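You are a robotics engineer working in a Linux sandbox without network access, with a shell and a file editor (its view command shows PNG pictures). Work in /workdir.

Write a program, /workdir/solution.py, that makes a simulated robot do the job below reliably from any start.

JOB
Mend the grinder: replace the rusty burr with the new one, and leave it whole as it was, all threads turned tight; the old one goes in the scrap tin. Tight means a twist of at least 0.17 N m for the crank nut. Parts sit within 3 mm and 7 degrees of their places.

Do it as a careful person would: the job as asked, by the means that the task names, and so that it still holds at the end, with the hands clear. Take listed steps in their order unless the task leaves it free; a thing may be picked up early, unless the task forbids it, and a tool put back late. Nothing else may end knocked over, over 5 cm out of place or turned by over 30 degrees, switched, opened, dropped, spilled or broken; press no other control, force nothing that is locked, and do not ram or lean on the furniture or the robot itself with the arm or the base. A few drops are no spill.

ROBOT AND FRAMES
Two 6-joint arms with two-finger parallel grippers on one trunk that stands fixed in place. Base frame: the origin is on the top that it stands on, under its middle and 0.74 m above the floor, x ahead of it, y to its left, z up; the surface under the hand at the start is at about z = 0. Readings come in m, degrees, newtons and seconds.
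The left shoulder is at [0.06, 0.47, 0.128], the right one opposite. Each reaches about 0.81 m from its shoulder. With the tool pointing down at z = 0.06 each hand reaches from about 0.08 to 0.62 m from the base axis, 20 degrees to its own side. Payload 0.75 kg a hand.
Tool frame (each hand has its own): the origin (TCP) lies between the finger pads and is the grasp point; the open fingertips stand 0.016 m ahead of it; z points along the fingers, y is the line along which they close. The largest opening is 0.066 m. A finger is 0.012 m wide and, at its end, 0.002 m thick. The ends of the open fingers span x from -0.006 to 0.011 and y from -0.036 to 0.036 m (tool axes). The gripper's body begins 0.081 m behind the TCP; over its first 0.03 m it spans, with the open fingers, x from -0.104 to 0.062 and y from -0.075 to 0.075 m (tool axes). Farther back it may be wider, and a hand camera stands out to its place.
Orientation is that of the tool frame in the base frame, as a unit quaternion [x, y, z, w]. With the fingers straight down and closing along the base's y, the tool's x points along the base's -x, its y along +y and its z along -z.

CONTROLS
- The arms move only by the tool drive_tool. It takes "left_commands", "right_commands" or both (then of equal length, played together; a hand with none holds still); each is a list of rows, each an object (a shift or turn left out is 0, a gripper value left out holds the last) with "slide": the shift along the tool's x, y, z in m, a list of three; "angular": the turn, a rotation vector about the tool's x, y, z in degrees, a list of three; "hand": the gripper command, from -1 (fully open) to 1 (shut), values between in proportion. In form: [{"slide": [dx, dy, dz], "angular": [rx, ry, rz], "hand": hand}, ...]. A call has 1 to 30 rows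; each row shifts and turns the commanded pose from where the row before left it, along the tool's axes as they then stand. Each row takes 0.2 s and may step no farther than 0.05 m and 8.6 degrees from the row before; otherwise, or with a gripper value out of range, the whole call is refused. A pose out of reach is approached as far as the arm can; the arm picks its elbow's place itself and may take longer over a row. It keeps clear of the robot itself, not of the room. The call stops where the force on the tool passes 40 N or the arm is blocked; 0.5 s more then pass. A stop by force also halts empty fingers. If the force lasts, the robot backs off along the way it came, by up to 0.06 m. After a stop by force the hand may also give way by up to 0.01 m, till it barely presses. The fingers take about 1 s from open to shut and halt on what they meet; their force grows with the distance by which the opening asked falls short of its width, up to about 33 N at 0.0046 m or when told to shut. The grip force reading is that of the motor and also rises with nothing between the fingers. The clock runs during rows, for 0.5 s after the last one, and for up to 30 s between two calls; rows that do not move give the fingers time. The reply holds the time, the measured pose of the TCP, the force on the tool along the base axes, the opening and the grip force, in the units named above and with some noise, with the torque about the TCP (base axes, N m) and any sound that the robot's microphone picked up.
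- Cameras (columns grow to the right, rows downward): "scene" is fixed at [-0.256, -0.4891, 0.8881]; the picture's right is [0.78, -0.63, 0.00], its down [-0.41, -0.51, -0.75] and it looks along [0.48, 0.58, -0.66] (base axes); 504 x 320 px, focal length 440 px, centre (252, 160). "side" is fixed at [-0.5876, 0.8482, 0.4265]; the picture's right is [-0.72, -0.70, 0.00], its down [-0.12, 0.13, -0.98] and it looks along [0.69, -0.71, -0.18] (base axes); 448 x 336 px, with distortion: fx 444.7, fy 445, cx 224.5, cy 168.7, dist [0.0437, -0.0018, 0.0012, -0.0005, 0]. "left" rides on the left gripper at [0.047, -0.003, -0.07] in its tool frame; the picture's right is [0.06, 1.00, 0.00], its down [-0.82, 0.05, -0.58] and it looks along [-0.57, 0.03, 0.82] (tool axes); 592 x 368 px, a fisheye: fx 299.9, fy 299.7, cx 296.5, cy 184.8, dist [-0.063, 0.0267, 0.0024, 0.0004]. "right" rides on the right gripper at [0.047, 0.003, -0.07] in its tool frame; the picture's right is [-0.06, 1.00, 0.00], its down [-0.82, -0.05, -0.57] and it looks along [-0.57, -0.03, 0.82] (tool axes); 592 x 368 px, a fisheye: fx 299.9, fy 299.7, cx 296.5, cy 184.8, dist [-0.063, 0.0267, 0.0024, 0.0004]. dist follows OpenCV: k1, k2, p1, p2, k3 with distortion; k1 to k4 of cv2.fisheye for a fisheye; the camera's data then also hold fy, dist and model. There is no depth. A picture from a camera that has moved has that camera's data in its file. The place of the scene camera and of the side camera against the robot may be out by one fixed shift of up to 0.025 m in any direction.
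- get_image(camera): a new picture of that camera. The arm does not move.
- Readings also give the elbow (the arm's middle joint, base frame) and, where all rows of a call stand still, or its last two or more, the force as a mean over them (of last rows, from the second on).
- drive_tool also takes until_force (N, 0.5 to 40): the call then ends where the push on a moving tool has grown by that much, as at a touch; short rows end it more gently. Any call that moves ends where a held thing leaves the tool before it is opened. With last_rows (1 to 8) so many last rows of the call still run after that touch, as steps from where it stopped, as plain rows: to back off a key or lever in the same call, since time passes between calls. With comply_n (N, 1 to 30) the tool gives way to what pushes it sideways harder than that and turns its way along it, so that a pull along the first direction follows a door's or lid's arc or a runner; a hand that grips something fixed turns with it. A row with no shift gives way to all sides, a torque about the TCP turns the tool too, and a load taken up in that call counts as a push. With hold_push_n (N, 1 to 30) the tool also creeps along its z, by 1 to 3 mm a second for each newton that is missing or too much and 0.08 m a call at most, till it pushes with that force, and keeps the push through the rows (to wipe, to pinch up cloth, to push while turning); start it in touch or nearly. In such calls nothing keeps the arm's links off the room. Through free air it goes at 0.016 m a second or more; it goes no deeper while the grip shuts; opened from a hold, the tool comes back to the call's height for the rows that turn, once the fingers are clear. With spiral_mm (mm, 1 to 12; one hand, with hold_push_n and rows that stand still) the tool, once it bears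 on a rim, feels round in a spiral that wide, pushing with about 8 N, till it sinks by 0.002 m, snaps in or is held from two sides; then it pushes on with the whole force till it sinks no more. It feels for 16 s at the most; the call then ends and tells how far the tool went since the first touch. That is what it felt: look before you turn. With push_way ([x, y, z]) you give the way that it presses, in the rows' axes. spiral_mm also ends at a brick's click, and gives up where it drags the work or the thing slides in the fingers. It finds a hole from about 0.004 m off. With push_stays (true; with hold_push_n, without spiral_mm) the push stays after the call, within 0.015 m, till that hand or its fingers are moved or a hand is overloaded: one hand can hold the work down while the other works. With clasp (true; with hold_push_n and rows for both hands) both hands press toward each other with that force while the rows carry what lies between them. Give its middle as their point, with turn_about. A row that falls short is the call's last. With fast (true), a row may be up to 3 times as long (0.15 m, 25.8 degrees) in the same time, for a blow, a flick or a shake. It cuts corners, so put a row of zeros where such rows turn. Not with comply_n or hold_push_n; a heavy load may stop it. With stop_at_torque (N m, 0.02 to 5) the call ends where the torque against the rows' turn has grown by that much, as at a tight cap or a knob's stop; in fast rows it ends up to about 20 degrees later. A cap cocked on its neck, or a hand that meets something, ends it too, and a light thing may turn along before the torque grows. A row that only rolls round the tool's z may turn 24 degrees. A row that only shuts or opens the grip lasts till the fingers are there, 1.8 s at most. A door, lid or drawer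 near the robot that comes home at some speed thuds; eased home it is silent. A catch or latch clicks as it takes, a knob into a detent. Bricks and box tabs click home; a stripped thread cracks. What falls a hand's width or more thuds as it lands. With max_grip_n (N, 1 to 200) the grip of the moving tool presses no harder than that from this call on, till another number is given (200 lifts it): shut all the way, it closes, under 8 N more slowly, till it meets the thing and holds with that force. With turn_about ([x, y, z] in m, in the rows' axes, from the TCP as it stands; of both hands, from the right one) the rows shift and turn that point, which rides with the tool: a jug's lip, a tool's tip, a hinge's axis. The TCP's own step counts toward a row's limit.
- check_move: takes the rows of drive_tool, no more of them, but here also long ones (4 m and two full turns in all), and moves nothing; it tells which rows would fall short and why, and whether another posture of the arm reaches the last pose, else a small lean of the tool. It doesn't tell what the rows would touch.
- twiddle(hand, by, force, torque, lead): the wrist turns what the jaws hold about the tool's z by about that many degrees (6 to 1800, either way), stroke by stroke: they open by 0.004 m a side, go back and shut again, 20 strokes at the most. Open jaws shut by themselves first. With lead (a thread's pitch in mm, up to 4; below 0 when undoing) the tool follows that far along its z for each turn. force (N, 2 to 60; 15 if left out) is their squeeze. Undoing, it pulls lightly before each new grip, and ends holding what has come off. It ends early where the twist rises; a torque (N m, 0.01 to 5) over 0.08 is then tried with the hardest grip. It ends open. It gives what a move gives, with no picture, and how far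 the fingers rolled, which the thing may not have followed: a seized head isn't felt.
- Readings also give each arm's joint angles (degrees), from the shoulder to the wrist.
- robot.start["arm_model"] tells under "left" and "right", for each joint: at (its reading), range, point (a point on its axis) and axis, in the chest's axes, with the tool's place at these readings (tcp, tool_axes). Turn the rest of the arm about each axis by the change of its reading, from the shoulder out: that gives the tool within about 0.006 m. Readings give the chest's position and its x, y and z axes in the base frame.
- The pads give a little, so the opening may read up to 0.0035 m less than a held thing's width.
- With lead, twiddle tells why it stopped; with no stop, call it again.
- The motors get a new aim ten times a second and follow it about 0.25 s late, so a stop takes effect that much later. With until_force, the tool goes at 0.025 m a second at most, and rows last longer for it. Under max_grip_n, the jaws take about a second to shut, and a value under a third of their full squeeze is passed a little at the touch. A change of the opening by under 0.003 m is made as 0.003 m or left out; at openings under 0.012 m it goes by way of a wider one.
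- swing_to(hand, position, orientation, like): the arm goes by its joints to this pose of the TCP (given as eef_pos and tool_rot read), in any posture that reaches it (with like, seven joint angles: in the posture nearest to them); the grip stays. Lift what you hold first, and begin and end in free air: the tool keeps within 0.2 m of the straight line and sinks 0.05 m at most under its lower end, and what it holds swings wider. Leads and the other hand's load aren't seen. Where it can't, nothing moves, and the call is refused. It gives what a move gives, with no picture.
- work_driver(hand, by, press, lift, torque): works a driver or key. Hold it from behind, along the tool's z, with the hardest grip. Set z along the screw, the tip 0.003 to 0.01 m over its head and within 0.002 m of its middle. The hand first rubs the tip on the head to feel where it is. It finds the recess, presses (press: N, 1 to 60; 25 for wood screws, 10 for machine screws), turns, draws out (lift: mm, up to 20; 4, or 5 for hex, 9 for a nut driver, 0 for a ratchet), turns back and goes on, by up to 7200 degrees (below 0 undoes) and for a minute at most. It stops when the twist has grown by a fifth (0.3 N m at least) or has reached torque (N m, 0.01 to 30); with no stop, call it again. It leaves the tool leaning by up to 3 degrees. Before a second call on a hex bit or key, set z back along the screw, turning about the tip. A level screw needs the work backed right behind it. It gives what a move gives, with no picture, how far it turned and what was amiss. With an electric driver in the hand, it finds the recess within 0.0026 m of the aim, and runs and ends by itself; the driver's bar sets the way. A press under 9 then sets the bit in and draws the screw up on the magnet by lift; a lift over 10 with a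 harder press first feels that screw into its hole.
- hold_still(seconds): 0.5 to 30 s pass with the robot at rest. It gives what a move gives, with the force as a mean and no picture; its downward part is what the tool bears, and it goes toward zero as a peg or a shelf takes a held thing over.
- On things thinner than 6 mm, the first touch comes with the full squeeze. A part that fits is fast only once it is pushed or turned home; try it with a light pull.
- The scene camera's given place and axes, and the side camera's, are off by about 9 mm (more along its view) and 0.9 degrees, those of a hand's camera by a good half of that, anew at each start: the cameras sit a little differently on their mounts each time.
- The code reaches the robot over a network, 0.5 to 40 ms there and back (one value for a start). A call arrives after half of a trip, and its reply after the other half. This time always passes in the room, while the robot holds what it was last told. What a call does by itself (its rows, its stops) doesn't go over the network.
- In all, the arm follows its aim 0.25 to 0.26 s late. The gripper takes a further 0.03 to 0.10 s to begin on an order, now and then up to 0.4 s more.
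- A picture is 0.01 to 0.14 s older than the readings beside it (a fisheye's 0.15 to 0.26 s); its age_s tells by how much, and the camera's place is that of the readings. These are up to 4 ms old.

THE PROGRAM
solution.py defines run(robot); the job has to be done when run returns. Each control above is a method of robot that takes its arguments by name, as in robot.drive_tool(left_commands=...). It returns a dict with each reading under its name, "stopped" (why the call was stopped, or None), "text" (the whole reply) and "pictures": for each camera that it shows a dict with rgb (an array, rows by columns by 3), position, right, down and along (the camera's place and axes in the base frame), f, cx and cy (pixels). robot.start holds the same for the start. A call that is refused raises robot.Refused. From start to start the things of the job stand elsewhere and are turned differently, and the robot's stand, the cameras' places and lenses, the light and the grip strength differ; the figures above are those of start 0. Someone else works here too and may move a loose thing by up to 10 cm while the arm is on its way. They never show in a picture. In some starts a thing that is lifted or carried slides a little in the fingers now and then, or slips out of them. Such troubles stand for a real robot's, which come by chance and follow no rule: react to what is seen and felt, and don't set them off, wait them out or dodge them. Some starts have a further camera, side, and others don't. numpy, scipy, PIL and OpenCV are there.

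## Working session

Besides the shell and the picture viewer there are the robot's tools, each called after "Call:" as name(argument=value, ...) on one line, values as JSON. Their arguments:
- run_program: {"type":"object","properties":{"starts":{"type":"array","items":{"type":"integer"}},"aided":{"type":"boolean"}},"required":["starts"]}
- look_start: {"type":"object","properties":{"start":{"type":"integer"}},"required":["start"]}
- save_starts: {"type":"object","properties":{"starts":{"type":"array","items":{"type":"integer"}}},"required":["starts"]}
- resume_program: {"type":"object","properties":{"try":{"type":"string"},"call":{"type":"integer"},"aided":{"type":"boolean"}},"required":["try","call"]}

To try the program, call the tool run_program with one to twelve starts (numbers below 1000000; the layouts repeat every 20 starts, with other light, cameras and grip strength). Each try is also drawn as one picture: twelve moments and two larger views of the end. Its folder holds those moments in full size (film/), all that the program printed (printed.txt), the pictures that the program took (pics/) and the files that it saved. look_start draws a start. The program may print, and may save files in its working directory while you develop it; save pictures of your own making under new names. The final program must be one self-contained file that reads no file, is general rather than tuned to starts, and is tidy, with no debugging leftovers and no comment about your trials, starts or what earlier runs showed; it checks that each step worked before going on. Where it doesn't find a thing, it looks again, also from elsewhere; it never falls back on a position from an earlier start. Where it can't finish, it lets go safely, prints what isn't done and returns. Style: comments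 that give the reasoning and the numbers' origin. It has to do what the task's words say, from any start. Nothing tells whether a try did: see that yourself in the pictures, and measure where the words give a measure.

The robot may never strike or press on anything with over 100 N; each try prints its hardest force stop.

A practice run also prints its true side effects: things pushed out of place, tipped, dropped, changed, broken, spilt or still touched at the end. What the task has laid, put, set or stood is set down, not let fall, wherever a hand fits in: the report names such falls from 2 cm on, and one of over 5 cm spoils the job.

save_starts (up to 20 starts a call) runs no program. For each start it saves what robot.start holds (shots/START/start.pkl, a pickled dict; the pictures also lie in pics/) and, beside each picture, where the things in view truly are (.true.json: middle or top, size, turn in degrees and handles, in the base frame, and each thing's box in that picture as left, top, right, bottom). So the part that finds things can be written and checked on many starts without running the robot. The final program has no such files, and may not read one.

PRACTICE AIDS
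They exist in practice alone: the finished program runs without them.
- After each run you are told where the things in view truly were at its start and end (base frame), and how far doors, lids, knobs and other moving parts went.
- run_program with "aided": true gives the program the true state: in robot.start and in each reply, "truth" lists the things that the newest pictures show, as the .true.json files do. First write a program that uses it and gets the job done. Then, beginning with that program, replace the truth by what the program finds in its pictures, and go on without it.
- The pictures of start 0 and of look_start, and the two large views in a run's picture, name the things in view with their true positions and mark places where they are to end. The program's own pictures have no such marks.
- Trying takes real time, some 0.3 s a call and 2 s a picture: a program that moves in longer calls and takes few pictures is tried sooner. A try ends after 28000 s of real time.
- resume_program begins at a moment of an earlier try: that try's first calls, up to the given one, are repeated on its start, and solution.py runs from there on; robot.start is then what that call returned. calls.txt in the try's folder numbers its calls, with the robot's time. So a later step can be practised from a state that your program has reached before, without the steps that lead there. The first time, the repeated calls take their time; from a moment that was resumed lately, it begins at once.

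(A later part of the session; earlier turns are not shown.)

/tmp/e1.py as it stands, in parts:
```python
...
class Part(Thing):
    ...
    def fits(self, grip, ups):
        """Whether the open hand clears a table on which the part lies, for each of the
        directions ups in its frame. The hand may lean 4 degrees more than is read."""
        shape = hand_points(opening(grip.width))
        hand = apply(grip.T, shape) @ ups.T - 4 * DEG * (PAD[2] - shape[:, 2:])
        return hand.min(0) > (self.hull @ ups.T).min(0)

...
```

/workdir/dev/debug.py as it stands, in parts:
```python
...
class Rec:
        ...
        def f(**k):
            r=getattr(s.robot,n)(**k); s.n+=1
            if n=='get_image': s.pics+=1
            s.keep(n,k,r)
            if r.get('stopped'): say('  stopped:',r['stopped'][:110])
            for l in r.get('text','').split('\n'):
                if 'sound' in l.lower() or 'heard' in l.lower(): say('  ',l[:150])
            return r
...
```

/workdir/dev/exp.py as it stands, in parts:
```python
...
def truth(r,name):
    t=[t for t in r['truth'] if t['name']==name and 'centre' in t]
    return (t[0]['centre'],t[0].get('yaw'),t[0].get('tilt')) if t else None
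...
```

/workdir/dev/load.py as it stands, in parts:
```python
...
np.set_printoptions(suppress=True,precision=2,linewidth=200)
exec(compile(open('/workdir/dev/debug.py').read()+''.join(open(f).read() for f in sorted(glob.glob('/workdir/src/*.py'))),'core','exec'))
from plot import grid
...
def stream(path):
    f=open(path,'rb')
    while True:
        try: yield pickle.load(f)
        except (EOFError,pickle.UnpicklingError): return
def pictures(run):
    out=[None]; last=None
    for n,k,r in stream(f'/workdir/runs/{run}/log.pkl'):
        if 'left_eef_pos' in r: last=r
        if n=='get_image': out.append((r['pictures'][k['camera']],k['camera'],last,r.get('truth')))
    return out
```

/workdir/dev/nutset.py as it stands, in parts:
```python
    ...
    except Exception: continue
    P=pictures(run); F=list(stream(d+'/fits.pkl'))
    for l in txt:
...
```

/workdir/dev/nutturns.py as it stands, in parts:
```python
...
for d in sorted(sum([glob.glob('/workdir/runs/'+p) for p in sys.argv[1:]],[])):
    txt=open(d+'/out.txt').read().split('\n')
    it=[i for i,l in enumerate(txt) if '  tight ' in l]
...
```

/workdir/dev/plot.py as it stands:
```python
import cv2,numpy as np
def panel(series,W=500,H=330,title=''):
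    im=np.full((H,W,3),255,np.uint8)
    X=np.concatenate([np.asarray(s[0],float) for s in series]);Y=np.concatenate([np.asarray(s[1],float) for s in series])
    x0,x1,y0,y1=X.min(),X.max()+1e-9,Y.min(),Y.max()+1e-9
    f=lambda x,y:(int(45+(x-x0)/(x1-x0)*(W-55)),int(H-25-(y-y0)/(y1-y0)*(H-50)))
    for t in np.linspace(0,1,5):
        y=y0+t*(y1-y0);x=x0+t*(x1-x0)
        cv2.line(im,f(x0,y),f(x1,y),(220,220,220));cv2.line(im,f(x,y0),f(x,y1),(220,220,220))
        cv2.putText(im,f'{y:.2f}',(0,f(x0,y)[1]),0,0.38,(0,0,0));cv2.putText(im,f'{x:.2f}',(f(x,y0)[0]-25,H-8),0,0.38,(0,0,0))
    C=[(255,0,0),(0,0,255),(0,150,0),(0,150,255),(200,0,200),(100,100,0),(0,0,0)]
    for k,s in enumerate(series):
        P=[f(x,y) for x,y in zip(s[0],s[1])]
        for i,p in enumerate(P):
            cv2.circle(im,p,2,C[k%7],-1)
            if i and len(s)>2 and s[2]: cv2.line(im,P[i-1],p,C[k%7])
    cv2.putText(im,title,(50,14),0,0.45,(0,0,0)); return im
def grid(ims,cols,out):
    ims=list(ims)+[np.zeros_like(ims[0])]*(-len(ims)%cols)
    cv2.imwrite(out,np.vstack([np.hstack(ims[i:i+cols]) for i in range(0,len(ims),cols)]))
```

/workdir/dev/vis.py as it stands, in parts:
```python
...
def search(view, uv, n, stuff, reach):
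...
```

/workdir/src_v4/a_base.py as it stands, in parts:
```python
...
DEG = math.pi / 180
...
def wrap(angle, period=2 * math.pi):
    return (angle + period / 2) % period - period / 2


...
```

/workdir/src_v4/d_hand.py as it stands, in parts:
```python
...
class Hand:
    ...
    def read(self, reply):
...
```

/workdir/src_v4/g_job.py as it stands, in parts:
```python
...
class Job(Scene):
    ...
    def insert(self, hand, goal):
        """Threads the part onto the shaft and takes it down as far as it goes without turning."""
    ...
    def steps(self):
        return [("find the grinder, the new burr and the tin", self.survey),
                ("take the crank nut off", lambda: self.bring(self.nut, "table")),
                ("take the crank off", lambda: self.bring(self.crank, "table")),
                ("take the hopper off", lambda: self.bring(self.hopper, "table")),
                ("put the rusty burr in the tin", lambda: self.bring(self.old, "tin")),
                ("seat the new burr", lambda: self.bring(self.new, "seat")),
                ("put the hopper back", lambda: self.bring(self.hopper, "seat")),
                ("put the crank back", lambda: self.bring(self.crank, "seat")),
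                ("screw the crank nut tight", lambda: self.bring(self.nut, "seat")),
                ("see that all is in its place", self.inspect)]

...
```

View /workdir/v/b.png

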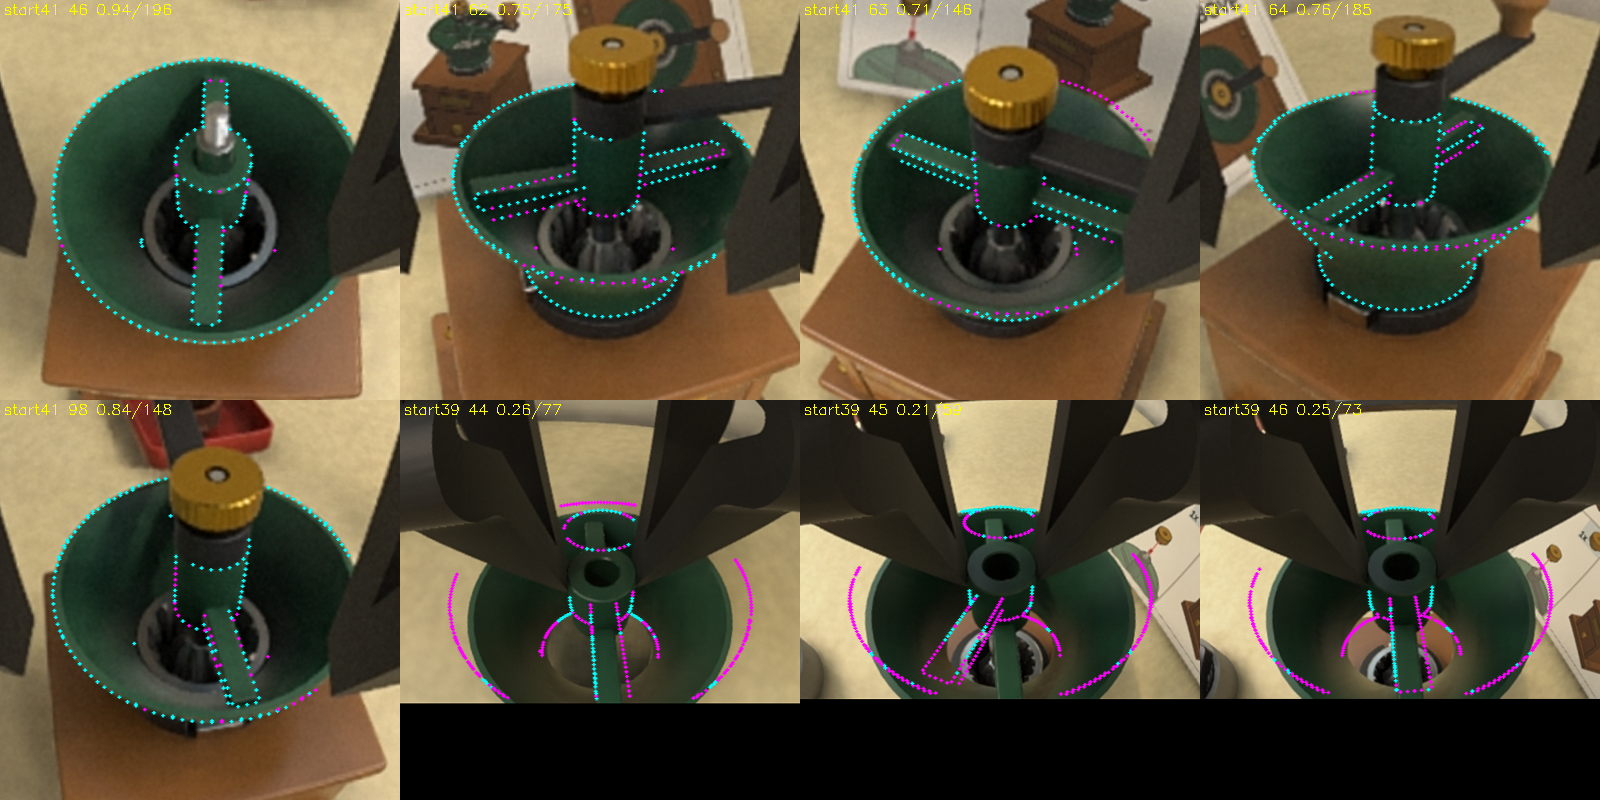

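View /workdir/v/a.png

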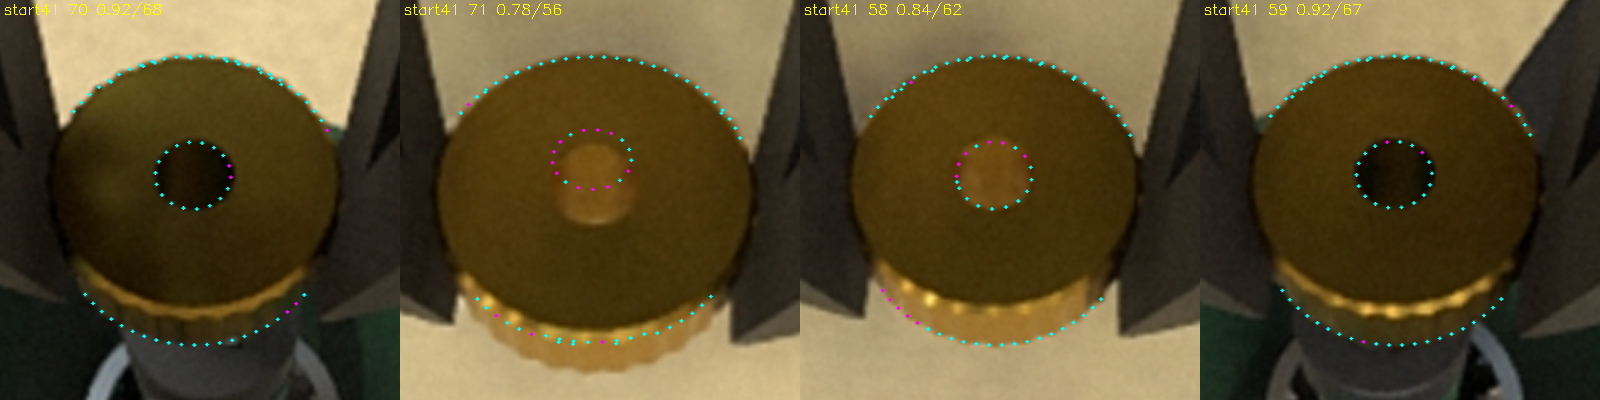

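```bash
cd /workdir; cat > dev/hopinsp.py <<'E'
import sys,re; sys.path.insert(0,'/workdir/dev')
from load import *
rows=[]
for d in sorted(sum([glob.glob('/workdir/runs/'+p) for p in sys.argv[1:]],[])):
    txt=open(d+'/out.txt').read()
    if 'see that all' not in txt: continue
    cams={f['pic']:f['cam'] for f in stream(d+'/fits.pkl')}
    for l in txt[txt.index('see that all'):].split('\n'):
        if 'plan ' in l: break
        m=re.search(r'p(\d+) .*mounted hopper \[(.*?)\] (\S+) .*truth.* yaw (\S+)',l)
        if m:
            e=np.array(m.group(2).split(),float); c=cams[int(m.group(1))]
            rows.append((round(math.degrees(math.atan2(c[1,2],c[0,2]))),round(float(c[2,2]),2),d[-11:],m.group(1),e[:3],round(float(wrap((e[5]-float(m.group(4)))*DEG,math.pi)/DEG),1),m.group(3)))
for r in sorted(rows,key=lambda r:r[0]): print(*r)
E
python3 dev/hopinsp.py '030*' '031*' '026*'
```

```text
-89 -0.7 031_start46 65 [ 0.17 -0.23  0.31] -0.3 0.88
-75 -0.57 030_start26 77 [0.43 0.25 0.24] -0.4 0.72
-67 -0.57 031_start43 66 [ 0.66  0.79 -0.24] -1.0 0.74
-67 -0.42 031_start48 66 [0.38 1.52 0.93] -1.6 0.7
-65 -0.57 026_start25 59 [0.59 0.68 0.1 ] -1.4 0.8
-65 -0.57 031_start49 59 [ 0.51  0.17 -0.07] -1.8 0.77
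-64 -0.57 026_start28 66 [ 0.31  0.17 -0.49] -1.1 0.73
-63 -0.57 031_start40 59 [0.06 0.14 0.76] -1.0 0.74
-62 -0.41 026_start36 59 [-0.15 -0.    0.71] -3.9 0.72
-62 -0.57 031_start45 59 [ 0.71 -0.29  0.36] -2.2 0.71
-60 -0.56 026_start31 72 [0.58 0.46 0.81] 51.0 0.69
-60 -0.57 026_start35 63 [0.17 0.   0.52] -0.6 0.73
-59 -0.57 026_start34 68 [0.54 0.25 0.54] 2.5 0.73
-58 -0.7 030_start38 66 [ 2.48 -2.18 -1.79] -1.0 0.81
-56 -0.4 031_start41 64 [0.28 0.52 0.68] -4.4 0.76
-55 -0.7 030_start31 65 [ 1.18 -0.52 -0.36] -0.0 0.84
-15 -0.57 031_start41 62 [ 0.67  0.09 -0.23] -5.5 0.75
-12 -0.7 030_start27 63 [ 3.41 -0.04  1.12] 0.2 0.78
-1 -0.71 030_start32 61 [ 2.1  -0.92  1.41] -1.3 0.77
4 -0.71 031_start44 82 [ 2.69 -1.31  1.38] -1.9 0.74
16 -0.71 031_start39 68 [2.26 2.82 1.33] 2.0 0.75
22 -0.57 026_start27 61 [-0.54  0.33  0.24] 4.4 0.71
22 -0.71 026_start30 63 [ 1.51 -0.39  0.89] -0.4 0.75
23 -0.71 026_start33 59 [0.37 0.55 0.38] 0.8 0.75
24 -0.71 031_start50 83 [0.59 0.17 0.12] 1.4 0.71
25 -0.71 031_start47 68 [-0.32 -0.1   1.5 ] -0.9 0.79
26 -0.7 031_start41 63 [-1.39 -1.77  3.04] -1.4 0.72
27 -0.71 030_start37 59 [2.99 2.93 0.74] 0.8 0.78
29 -0.71 026_start29 59 [-0.33 -0.2   1.54] -1.1 0.75
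29 -0.57 030_start27 61 [-1.96 -1.61  3.03] -1.6 0.67
30 -0.58 030_start32 60 [-2.3  -2.21  3.84] -3.2 0.68
38 -0.58 026_start32 70 [-1.95 -1.94  2.62] -2.1 0.65
40 -0.58 030_start32 59 [-2.11 -2.09  3.22] -2.2 0.68
121 -0.71 031_start42 59 [ 0.69  0.56 -0.46] 1.3 0.7
```

```bash
cd /workdir; for s in 44 50; do echo == $s; awk '/===== take the crank nut/,/===== take the crank off/' runs/031_start$s/out.txt | grep -v "creep\|blob\|known" | cut -c1-165 | head -75; done
```

```text
== 44
[33 p10 56s] ===== take the crank nut off
[33 p10 56s] checkpoint 1 call 33
[33 p10 56s] plan crank nut table left 3.46 turn -75 lean 0 table 0
[36 p11 75s] parking crank nut [0.37 0.14 0.01] -77 1.05 1.05
[40 p12 80s]   calibrate left [ 0.01 -0.74  1.05  0.57  0.43 -0.17] 0.8 264
[43 p13 83s]   calibrate left [-0.39  0.37  0.14  0.25 -0.    0.23] 0.92 220
[49 p13 88s]   at grip [ 0.73 -0.31  1.54 -0.19 -0.42  0.14]
[54 p13 93s]   bite at 0.0 [ -0.59   0.46 197.98] 0.0231
[55 p13 95s]   stroke -7 17 -0.14 0.0231
[56 p13 98s]   stroke 17 160 -0.12 0.0231
[62 p13 107s]   bite at 0.4 [  0.41  -1.37 198.68] 0.0234
[63 p13 116s]   stroke -160 160 -0.09 0.0234
[69 p13 124s]   bite at 1.3 [ -0.29  -0.43 199.98] 0.0237
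[70 p13 132s]   stroke -160 160 -0.11 0.0237
[76 p13 142s]   bite at 2.2 [ -0.09  -0.44 199.76] 0.0231
[77 p13 148s]   stroke -160 159 -0.16 0.0231
[83 p13 157s]   bite at 3.1 [ -0.55   0.15 200.38] 0.0237
[84 p13 164s]   stroke -160 159 -0.11 0.0237
[90 p13 172s]   bite at 3.9 [ -0.9    0.37 202.86] 0.0234
[91 p13 181s]   stroke -160 159 -0.07 0.0234
[97 p13 190s]   bite at 4.8 [ -0.2   -0.41 202.66] 0.0234
[98 p13 197s]   stroke -160 159 -0.1 0.0234
[105 p13 206s]   bite at 5.7 [  0.69  -1.23 204.16] 0.0237
[106 p13 212s]   stroke -160 159 -0.12 0.0237
[107 p13 214s]   pull 0.02028056045377813 [-6.  15.4 -6.6]
[113 p13 222s]   bite at 6.0 [  0.23  -0.57 205.94] 0.0234
[114 p13 233s]   stroke -160 159 -0.11 0.0234
[115 p13 234s]   pull 0.3886206845289397 [-2.5  9.7 -4.1]
[122 p13 244s]   bite at 6.0 [ -0.45  -0.12 206.87] 0.0237
[123 p13 245s]   stopped: stopped in row 3 (left hand): the torque grew by the amount asked; the commanded pose is now the measured one
[124 p13 245s]   stroke -160 -154 -0.01 0.0237
[125 p13 247s]   pull -0.04930732477609334 [-6.9 18.8 -0.8]
[132 p13 255s]   bite at 6.0 [ -0.84   0.28 207.81] 0.0234
[133 p13 257s]   stroke -1 23 -0.5 0.0237
[134 p13 259s]   stopped: stopped in row 8 (left hand): the held thing left the tool; the commanded pose is now the measured one
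[135 p13 260s] SETBACK the left arm stopped in row 8 (left hand): the held thing left the tool; the commanded pose is now the measured one
[141 p14 270s]   calibrate left [-0.25  0.36  0.4   0.02  0.65 -0.27] 0.78 212
[141 p14 270s]   mounted crank nut [-0.49 -0.23  6.26 -0.5  -0.93  0.  ] 0.96 at [243.6  -0.5 194.3] yaw 0.9 tilt 1.1 | truth@141 [245.   0. 195.] yaw 199.0 tilt 0
[144 p15 274s]   calibrate left [ 0.29  0.06 -0.02  0.3   0.04 -0.45] 0.84 224
[144 p15 274s]   mounted crank nut [-0.24 -0.19  5.71 -0.59 -0.71  0.  ] 0.96 at [243.9  -0.5 193.7] yaw 0.9 tilt 0.9 | truth@144 [245.   0. 195.] yaw 199.0 tilt 0
[147 p16 279s]   calibrate left [ 0.81 -0.03 -1.08  0.44 -1.39  0.8 ] 0.7 192
[147 p16 279s]   mounted crank nut [ 0.05 -0.05  6.5  -1.01  0.28  0.  ] 0.98 at [244.3  -0.3 194.5] yaw 0.9 tilt 1.0 | truth@147 [245.   0. 195.] yaw 199.0 tilt 0
[147 p16 279s] plan crank nut table right 3.54 turn 75 lean 0 table 0
[152 p17 295s] parking crank nut [ 0.35 -0.16  0.01] 17 1.05 1.05
[156 p18 300s]   calibrate right [-0.02 -0.13 -0.53 -0.31  0.23  0.07] 0.79 224
[159 p19 304s]   calibrate right [ 0.13 -0.88  0.65 -0.41  0.22 -0.18] 0.95 197
[162 p19 307s]   at grip [-0.17 -0.36 -0.09 -0.35  0.24  0.2 ]
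[167 p19 312s]   bite at 6.0 [  0.93   1.78 205.73] 0.0237
[168 p19 314s]   stroke 5 28 -0.51 0.0234
[169 p19 318s]   stroke 28 159 -0.43 0.0111
[170 p19 319s]   stopped: stopped in row 3 (right hand): the force on the tool passed its limit at 44 N (the readings are from after the
[171 p19 319s] SETBACK the right arm stopped in row 3 (right hand): the force on the tool passed its limit at 44 N (the readings are from after the stop); the comman
[178 p20 334s]   calibrate right [ 1.59  0.82 -2.48 -0.47 -0.09 -0.33] 0.75 205
[181 p21 341s]   calibrate right [-0.6   1.46  2.49  0.39 -0.18  0.11] 0.7 190
[181 p21 341s]   mounted crank nut [-0.24 -0.47  7.6   0.16 -0.86  0.  ] 0.89 at [243.8  -0.8 195.6] yaw 0.9 tilt 0.9 | truth@181 [245.   0. 194.] yaw 172.0 tilt 0
[185 p22 349s]   calibrate right [ 0.19 -1.53 -1.44 -0.54 -0.11 -0.25] 0.77 219
[185 p22 349s]   mounted crank nut [-0.11 -0.03  7.21 -0.85 -0.34  0.  ] 0.84 at [244.   -0.3 195.2] yaw 0.9 tilt 0.9 | truth@185 [245.   0. 194.] yaw 172.0 tilt 0
[185 p22 349s] plan crank nut table left 3.79 turn -60 lean 0 table 0
[189 p23 363s] parking crank nut [0.37 0.14 0.01] -77 1.05 1.05
[193 p24 368s]   calibrate left [-0.61  0.25 -1.15  0.17  0.53 -0.42] 0.76 277
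[196 p25 371s]   calibrate left [-0.48  0.23 -0.14  0.23  0.19  0.19] 0.9 268
[199 p25 374s]   at grip [ 0.47  0.   -0.52  0.54 -0.3   0.19]
[203 p25 379s]   bite at 6.0 [ -0.43  -0.63 204.62] 0.0234
[204 p25 380s]   stroke 8 32 -0.1 0.0234
[205 p25 384s]   stroke 32 159 -0.06 0.0234
[206 p25 385s]   pull 3.8443054938245846 [-4.8 14.6 -6.6]
[213 p25 394s]   bite at 6.0 [ -0.31   0.27 207.46] 0.0234
[214 p25 403s]   stroke -160 160 -0.09 0.0234
[215 p25 405s]   pull 3.4400502671207143 [-5.6 12.9 -6.9]
[223 p25 414s]   bite at 6.0 [ -0.9    0.52 208.78] 0.0237
[224 p25 415s]   stopped: stopped in row 3 (left hand): the torque grew by the amount asked; the commanded pose is now the measured one
[225 p25 416s]   stroke -160 -154 0.04 0.0237
[226 p25 417s]   pull -0.09402925872792345 [-6.9 18.2 -3.6]
[232 p25 424s]   bite at 6.0 [ -0.56   0.08 208.72] 0.0237
[233 p25 426s]   stroke 0 23 -0.5 0.0234
== 50
[34 p10 62s] ===== take the crank nut off
[34 p10 62s] checkpoint 1 call 34
[34 p10 62s] plan crank nut table right 3.4 turn 75 lean 0 table 0
[37 p11 80s] parking crank nut [ 0.13 -0.16  0.01] 107 1.01 1.01
[41 p12 85s]   calibrate right [ 1.1  -0.16  0.96  0.06  0.24  0.18] 0.85 225
[44 p13 88s]   calibrate right [-0.43 -0.48  0.5  -0.22  0.24 -0.3 ] 0.89 184
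[47 p13 92s]   at grip [ 0.36  0.08  0.33 -0.18  0.26 -0.23]
[51 p13 95s]   bite at 0.0 [ -0.05  -0.35 199.33] 0.0232
[52 p13 97s]   stroke 3 27 -0.15 0.0232
[53 p13 101s]   stroke 27 160 -0.11 0.0232
[57 p13 107s]   bite at 0.4 [  0.04   0.57 197.87] 0.0239
[58 p13 116s]   stroke -160 160 -0.12 0.0236
[64 p13 124s]   bite at 1.3 [  0.08   0.24 197.53] 0.0236
[65 p13 130s]   stroke -160 159 -0.09 0.0236
[71 p13 138s]   bite at 2.1 [ -0.21   1.18 203.47] 0.0232
[72 p13 145s]   stroke -160 160 -0.13 0.0232
[78 p13 153s]   bite at 3.0 [ -0.09  -1.2  200.41] 0.0236
[79 p13 162s]   stroke -160 159 -0.04 0.0236
[86 p13 171s]   bite at 3.9 [ -0.11  -0.01 206.18] 0.0236
[87 p13 177s]   stroke -160 160 -0.08 0.0232
[92 p13 184s]   bite at 4.8 [ -0.2   -0.19 203.89] 0.0236
[93 p13 193s]   stroke -160 159 -0.11 0.0236
[97 p13 200s]   bite at 5.7 [ -0.05   0.41 203.22] 0.0236
[98 p13 207s]   stroke -160 159 -0.11 0.0236
[99 p13 209s]   pull 3.894777363989632 [ -5.6 -12.1  -4.9]
[105 p13 217s]   bite at 6.0 [ -0.08  -0.45 206.48] 0.0232
[106 p13 223s]   stroke -160 160 -0.05 0.0232
[107 p13 225s]   pull 3.7545642007482396 [ -5.3 -13.1  -5.8]
[114 p13 234s]   bite at 6.0 [ -0.31  -0.31 204.59] 0.0239
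[115 p13 240s]   stroke -160 160 -0.05 0.0239
[116 p13 242s]   pull 3.7852178097999567 [ -5.8 -10.7  -4.4]
[123 p13 251s]   bite at 6.0 [ -0.53  -0.01 207.26] 0.0236
[124 p13 257s]   stroke -160 159 -0.09 0.0236
[125 p13 258s]   pull 2.9546384849094833 [ -5.6 -11.8  -6. ]
[130 p13 266s]   bite at 6.0 [ -0.11   0.86 207.08] 0.0236
[131 p13 274s]   stroke -160 160 -0.08 0.0236
[132 p13 276s]   pull 3.9149030356078196 [ -5.5 -12.8  -6. ]
[139 p13 285s]   bite at 6.0 [  0.01   0.57 207.22] 0.0239
[140 p13 292s]   stroke -160 159 -0.09 0.0239
[141 p13 293s]   pull 2.8229027003958684 [-1.1 -0.6  0.3]
[148 p13 302s]   bite at 6.0 [  0.01   0.24 206.86] 0.0232
[149 p13 303s]   stopped: stopped in row 3 (right hand): the torque grew by the amount asked; the commanded pose is now the measured one
[150 p13 304s]   stroke -160 -155 0.03 0.0236
[151 p13 305s]   pull 0.00974656443655797 [ -6.  -14.4  -1.9]
[151 p13 305s] SETBACK the nut does not come off
[157 p14 315s]   calibrate right [ 0.85  0.14  0.24 -0.44 -0.13  0.36] 0.77 219
[157 p14 315s]   mounted crank nut [ 0.    0.2   5.74  0.09 -1.09  0.  ] 0.97 at [236.8  -0.7 193.7] yaw 0.4 tilt 1.1 | truth@157 [245.   0. 194.] yaw 10.0 tilt 0
[161 p15 324s]   calibrate right [-1.27  1.15 -0.46  0.04 -0.17 -0.17] 0.6 203
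[161 p15 324s]   mounted crank nut [-0.05 -0.06  7.42  0.01  1.    0.  ] 0.58 at [237.   -0.9 195.4] yaw 0.4 tilt 1.0 | truth@161 [245.   0. 194.] yaw 10.0 tilt 0
[165 p16 332s]   calibrate right [ 1.44 -0.68 -0.22 -0.47 -0.16 -0.58] 0.67 220
[165 p16 332s]   mounted crank nut [-0.   -0.11  6.99  0.15 -0.33  0.  ] 0.85 at [236.9  -1.  195. ] yaw 0.4 tilt 0.4 | truth@165 [245.   0. 194.] yaw 10.0 tilt 0
[165 p16 332s] plan crank nut table left 3.43 turn -75 lean 0 table 0
[169 p17 347s] parking crank nut [0.39 0.08 0.01] -20 0.97 0.97
[173 p18 351s]   calibrate left [0.7  0.65 1.12 0.24 0.44 0.14] 0.83 267
[176 p19 355s]   calibrate left [-0.7   0.42 -0.74  0.42 -0.06  0.11] 0.88 172
[179 p19 358s]   at grip [-0.09 -0.13 -0.38  0.28  0.37  0.09]
[183 p19 362s]   bite at 6.0 [ -0.1    0.02 206.23] 0.0239
[184 p19 363s]   stroke -8 14 -0.5 0.0232
[185 p19 366s]   stopped: stopped in row 8 (left hand): the held thing left the tool; the commanded pose is now the measured one
[186 p19 367s] SETBACK the left arm stopped in row 8 (left hand): the held thing left the tool; the commanded pose is now the measured one
[192 p20 377s]   calibrate left [ 0.55  0.25  1.61  0.04  0.74 -0.07] 0.82 181
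[192 p20 377s]   mounted crank nut [-0.6  -0.18  6.16 -0.71 -0.8   0.  ] 0.98 at [236.2  -1.  194.2] yaw 0.4 tilt 1.1 | truth@192 [245.   0. 195.] yaw 18.0 tilt 0
[195 p21 380s]   calibrate left [-0.98 -0.5  -1.23 -0.24 -0.47 -0.22] 0.73 189
[195 p21 380s]   mounted crank nut [-0.11 -0.03  6.88  0.13 -0.19  0.  ] 0.63 at [236.8  -0.9 194.9] yaw 0.4 tilt 0.2 | truth@195 [245.   0. 195.] yaw 18.0 tilt 0
[198 p22 386s]   calibrate left [ 2.01  0.29  0.7   0.62 -1.63  0.66] 0.78 178
[198 p22 386s]   mounted crank nut [ 0.11 -0.01  6.54 -0.8   0.51  0.  ] 0.96 at [237.1  -0.8 194.5] yaw 0.4 tilt 1.0 | truth@198 [245.   0. 195.] yaw 18.0 tilt 0
[198 p22 386s] plan crank nut table left 3.79 turn -60 lean 0 table 0
[201 p23 393s] parking crank nut [0.39 0.1  0.01] -18 0.97 1.0
[205 p24 398s]   calibrate left [-1.5   0.9  -2.17  0.44  0.46 -0.42] 0.73 263
[208 p25 401s]   calibrate left [-0.55  0.19 -0.13  0.11  0.15 -0.03] 0.9 195
[212 p25 406s]   at grip [ 0.24  0.81 -0.54  0.61  0.05 -0.17]
[217 p25 410s]   bite at 6.0 [ -0.38   0.56 206.84] 0.0232
[218 p25 412s]   stroke 7 30 -0.28 0.0232
[219 p25 414s]   stopped: stopped in row 5 (left hand): the force on the tool passed its limit at 40 N (the readings are from after the 
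[220 p25 414s] SETBACK the left arm stopped in row 5 (left hand): the force on the tool passed its limit at 40 N (the readings are from after the stop); the commande
```

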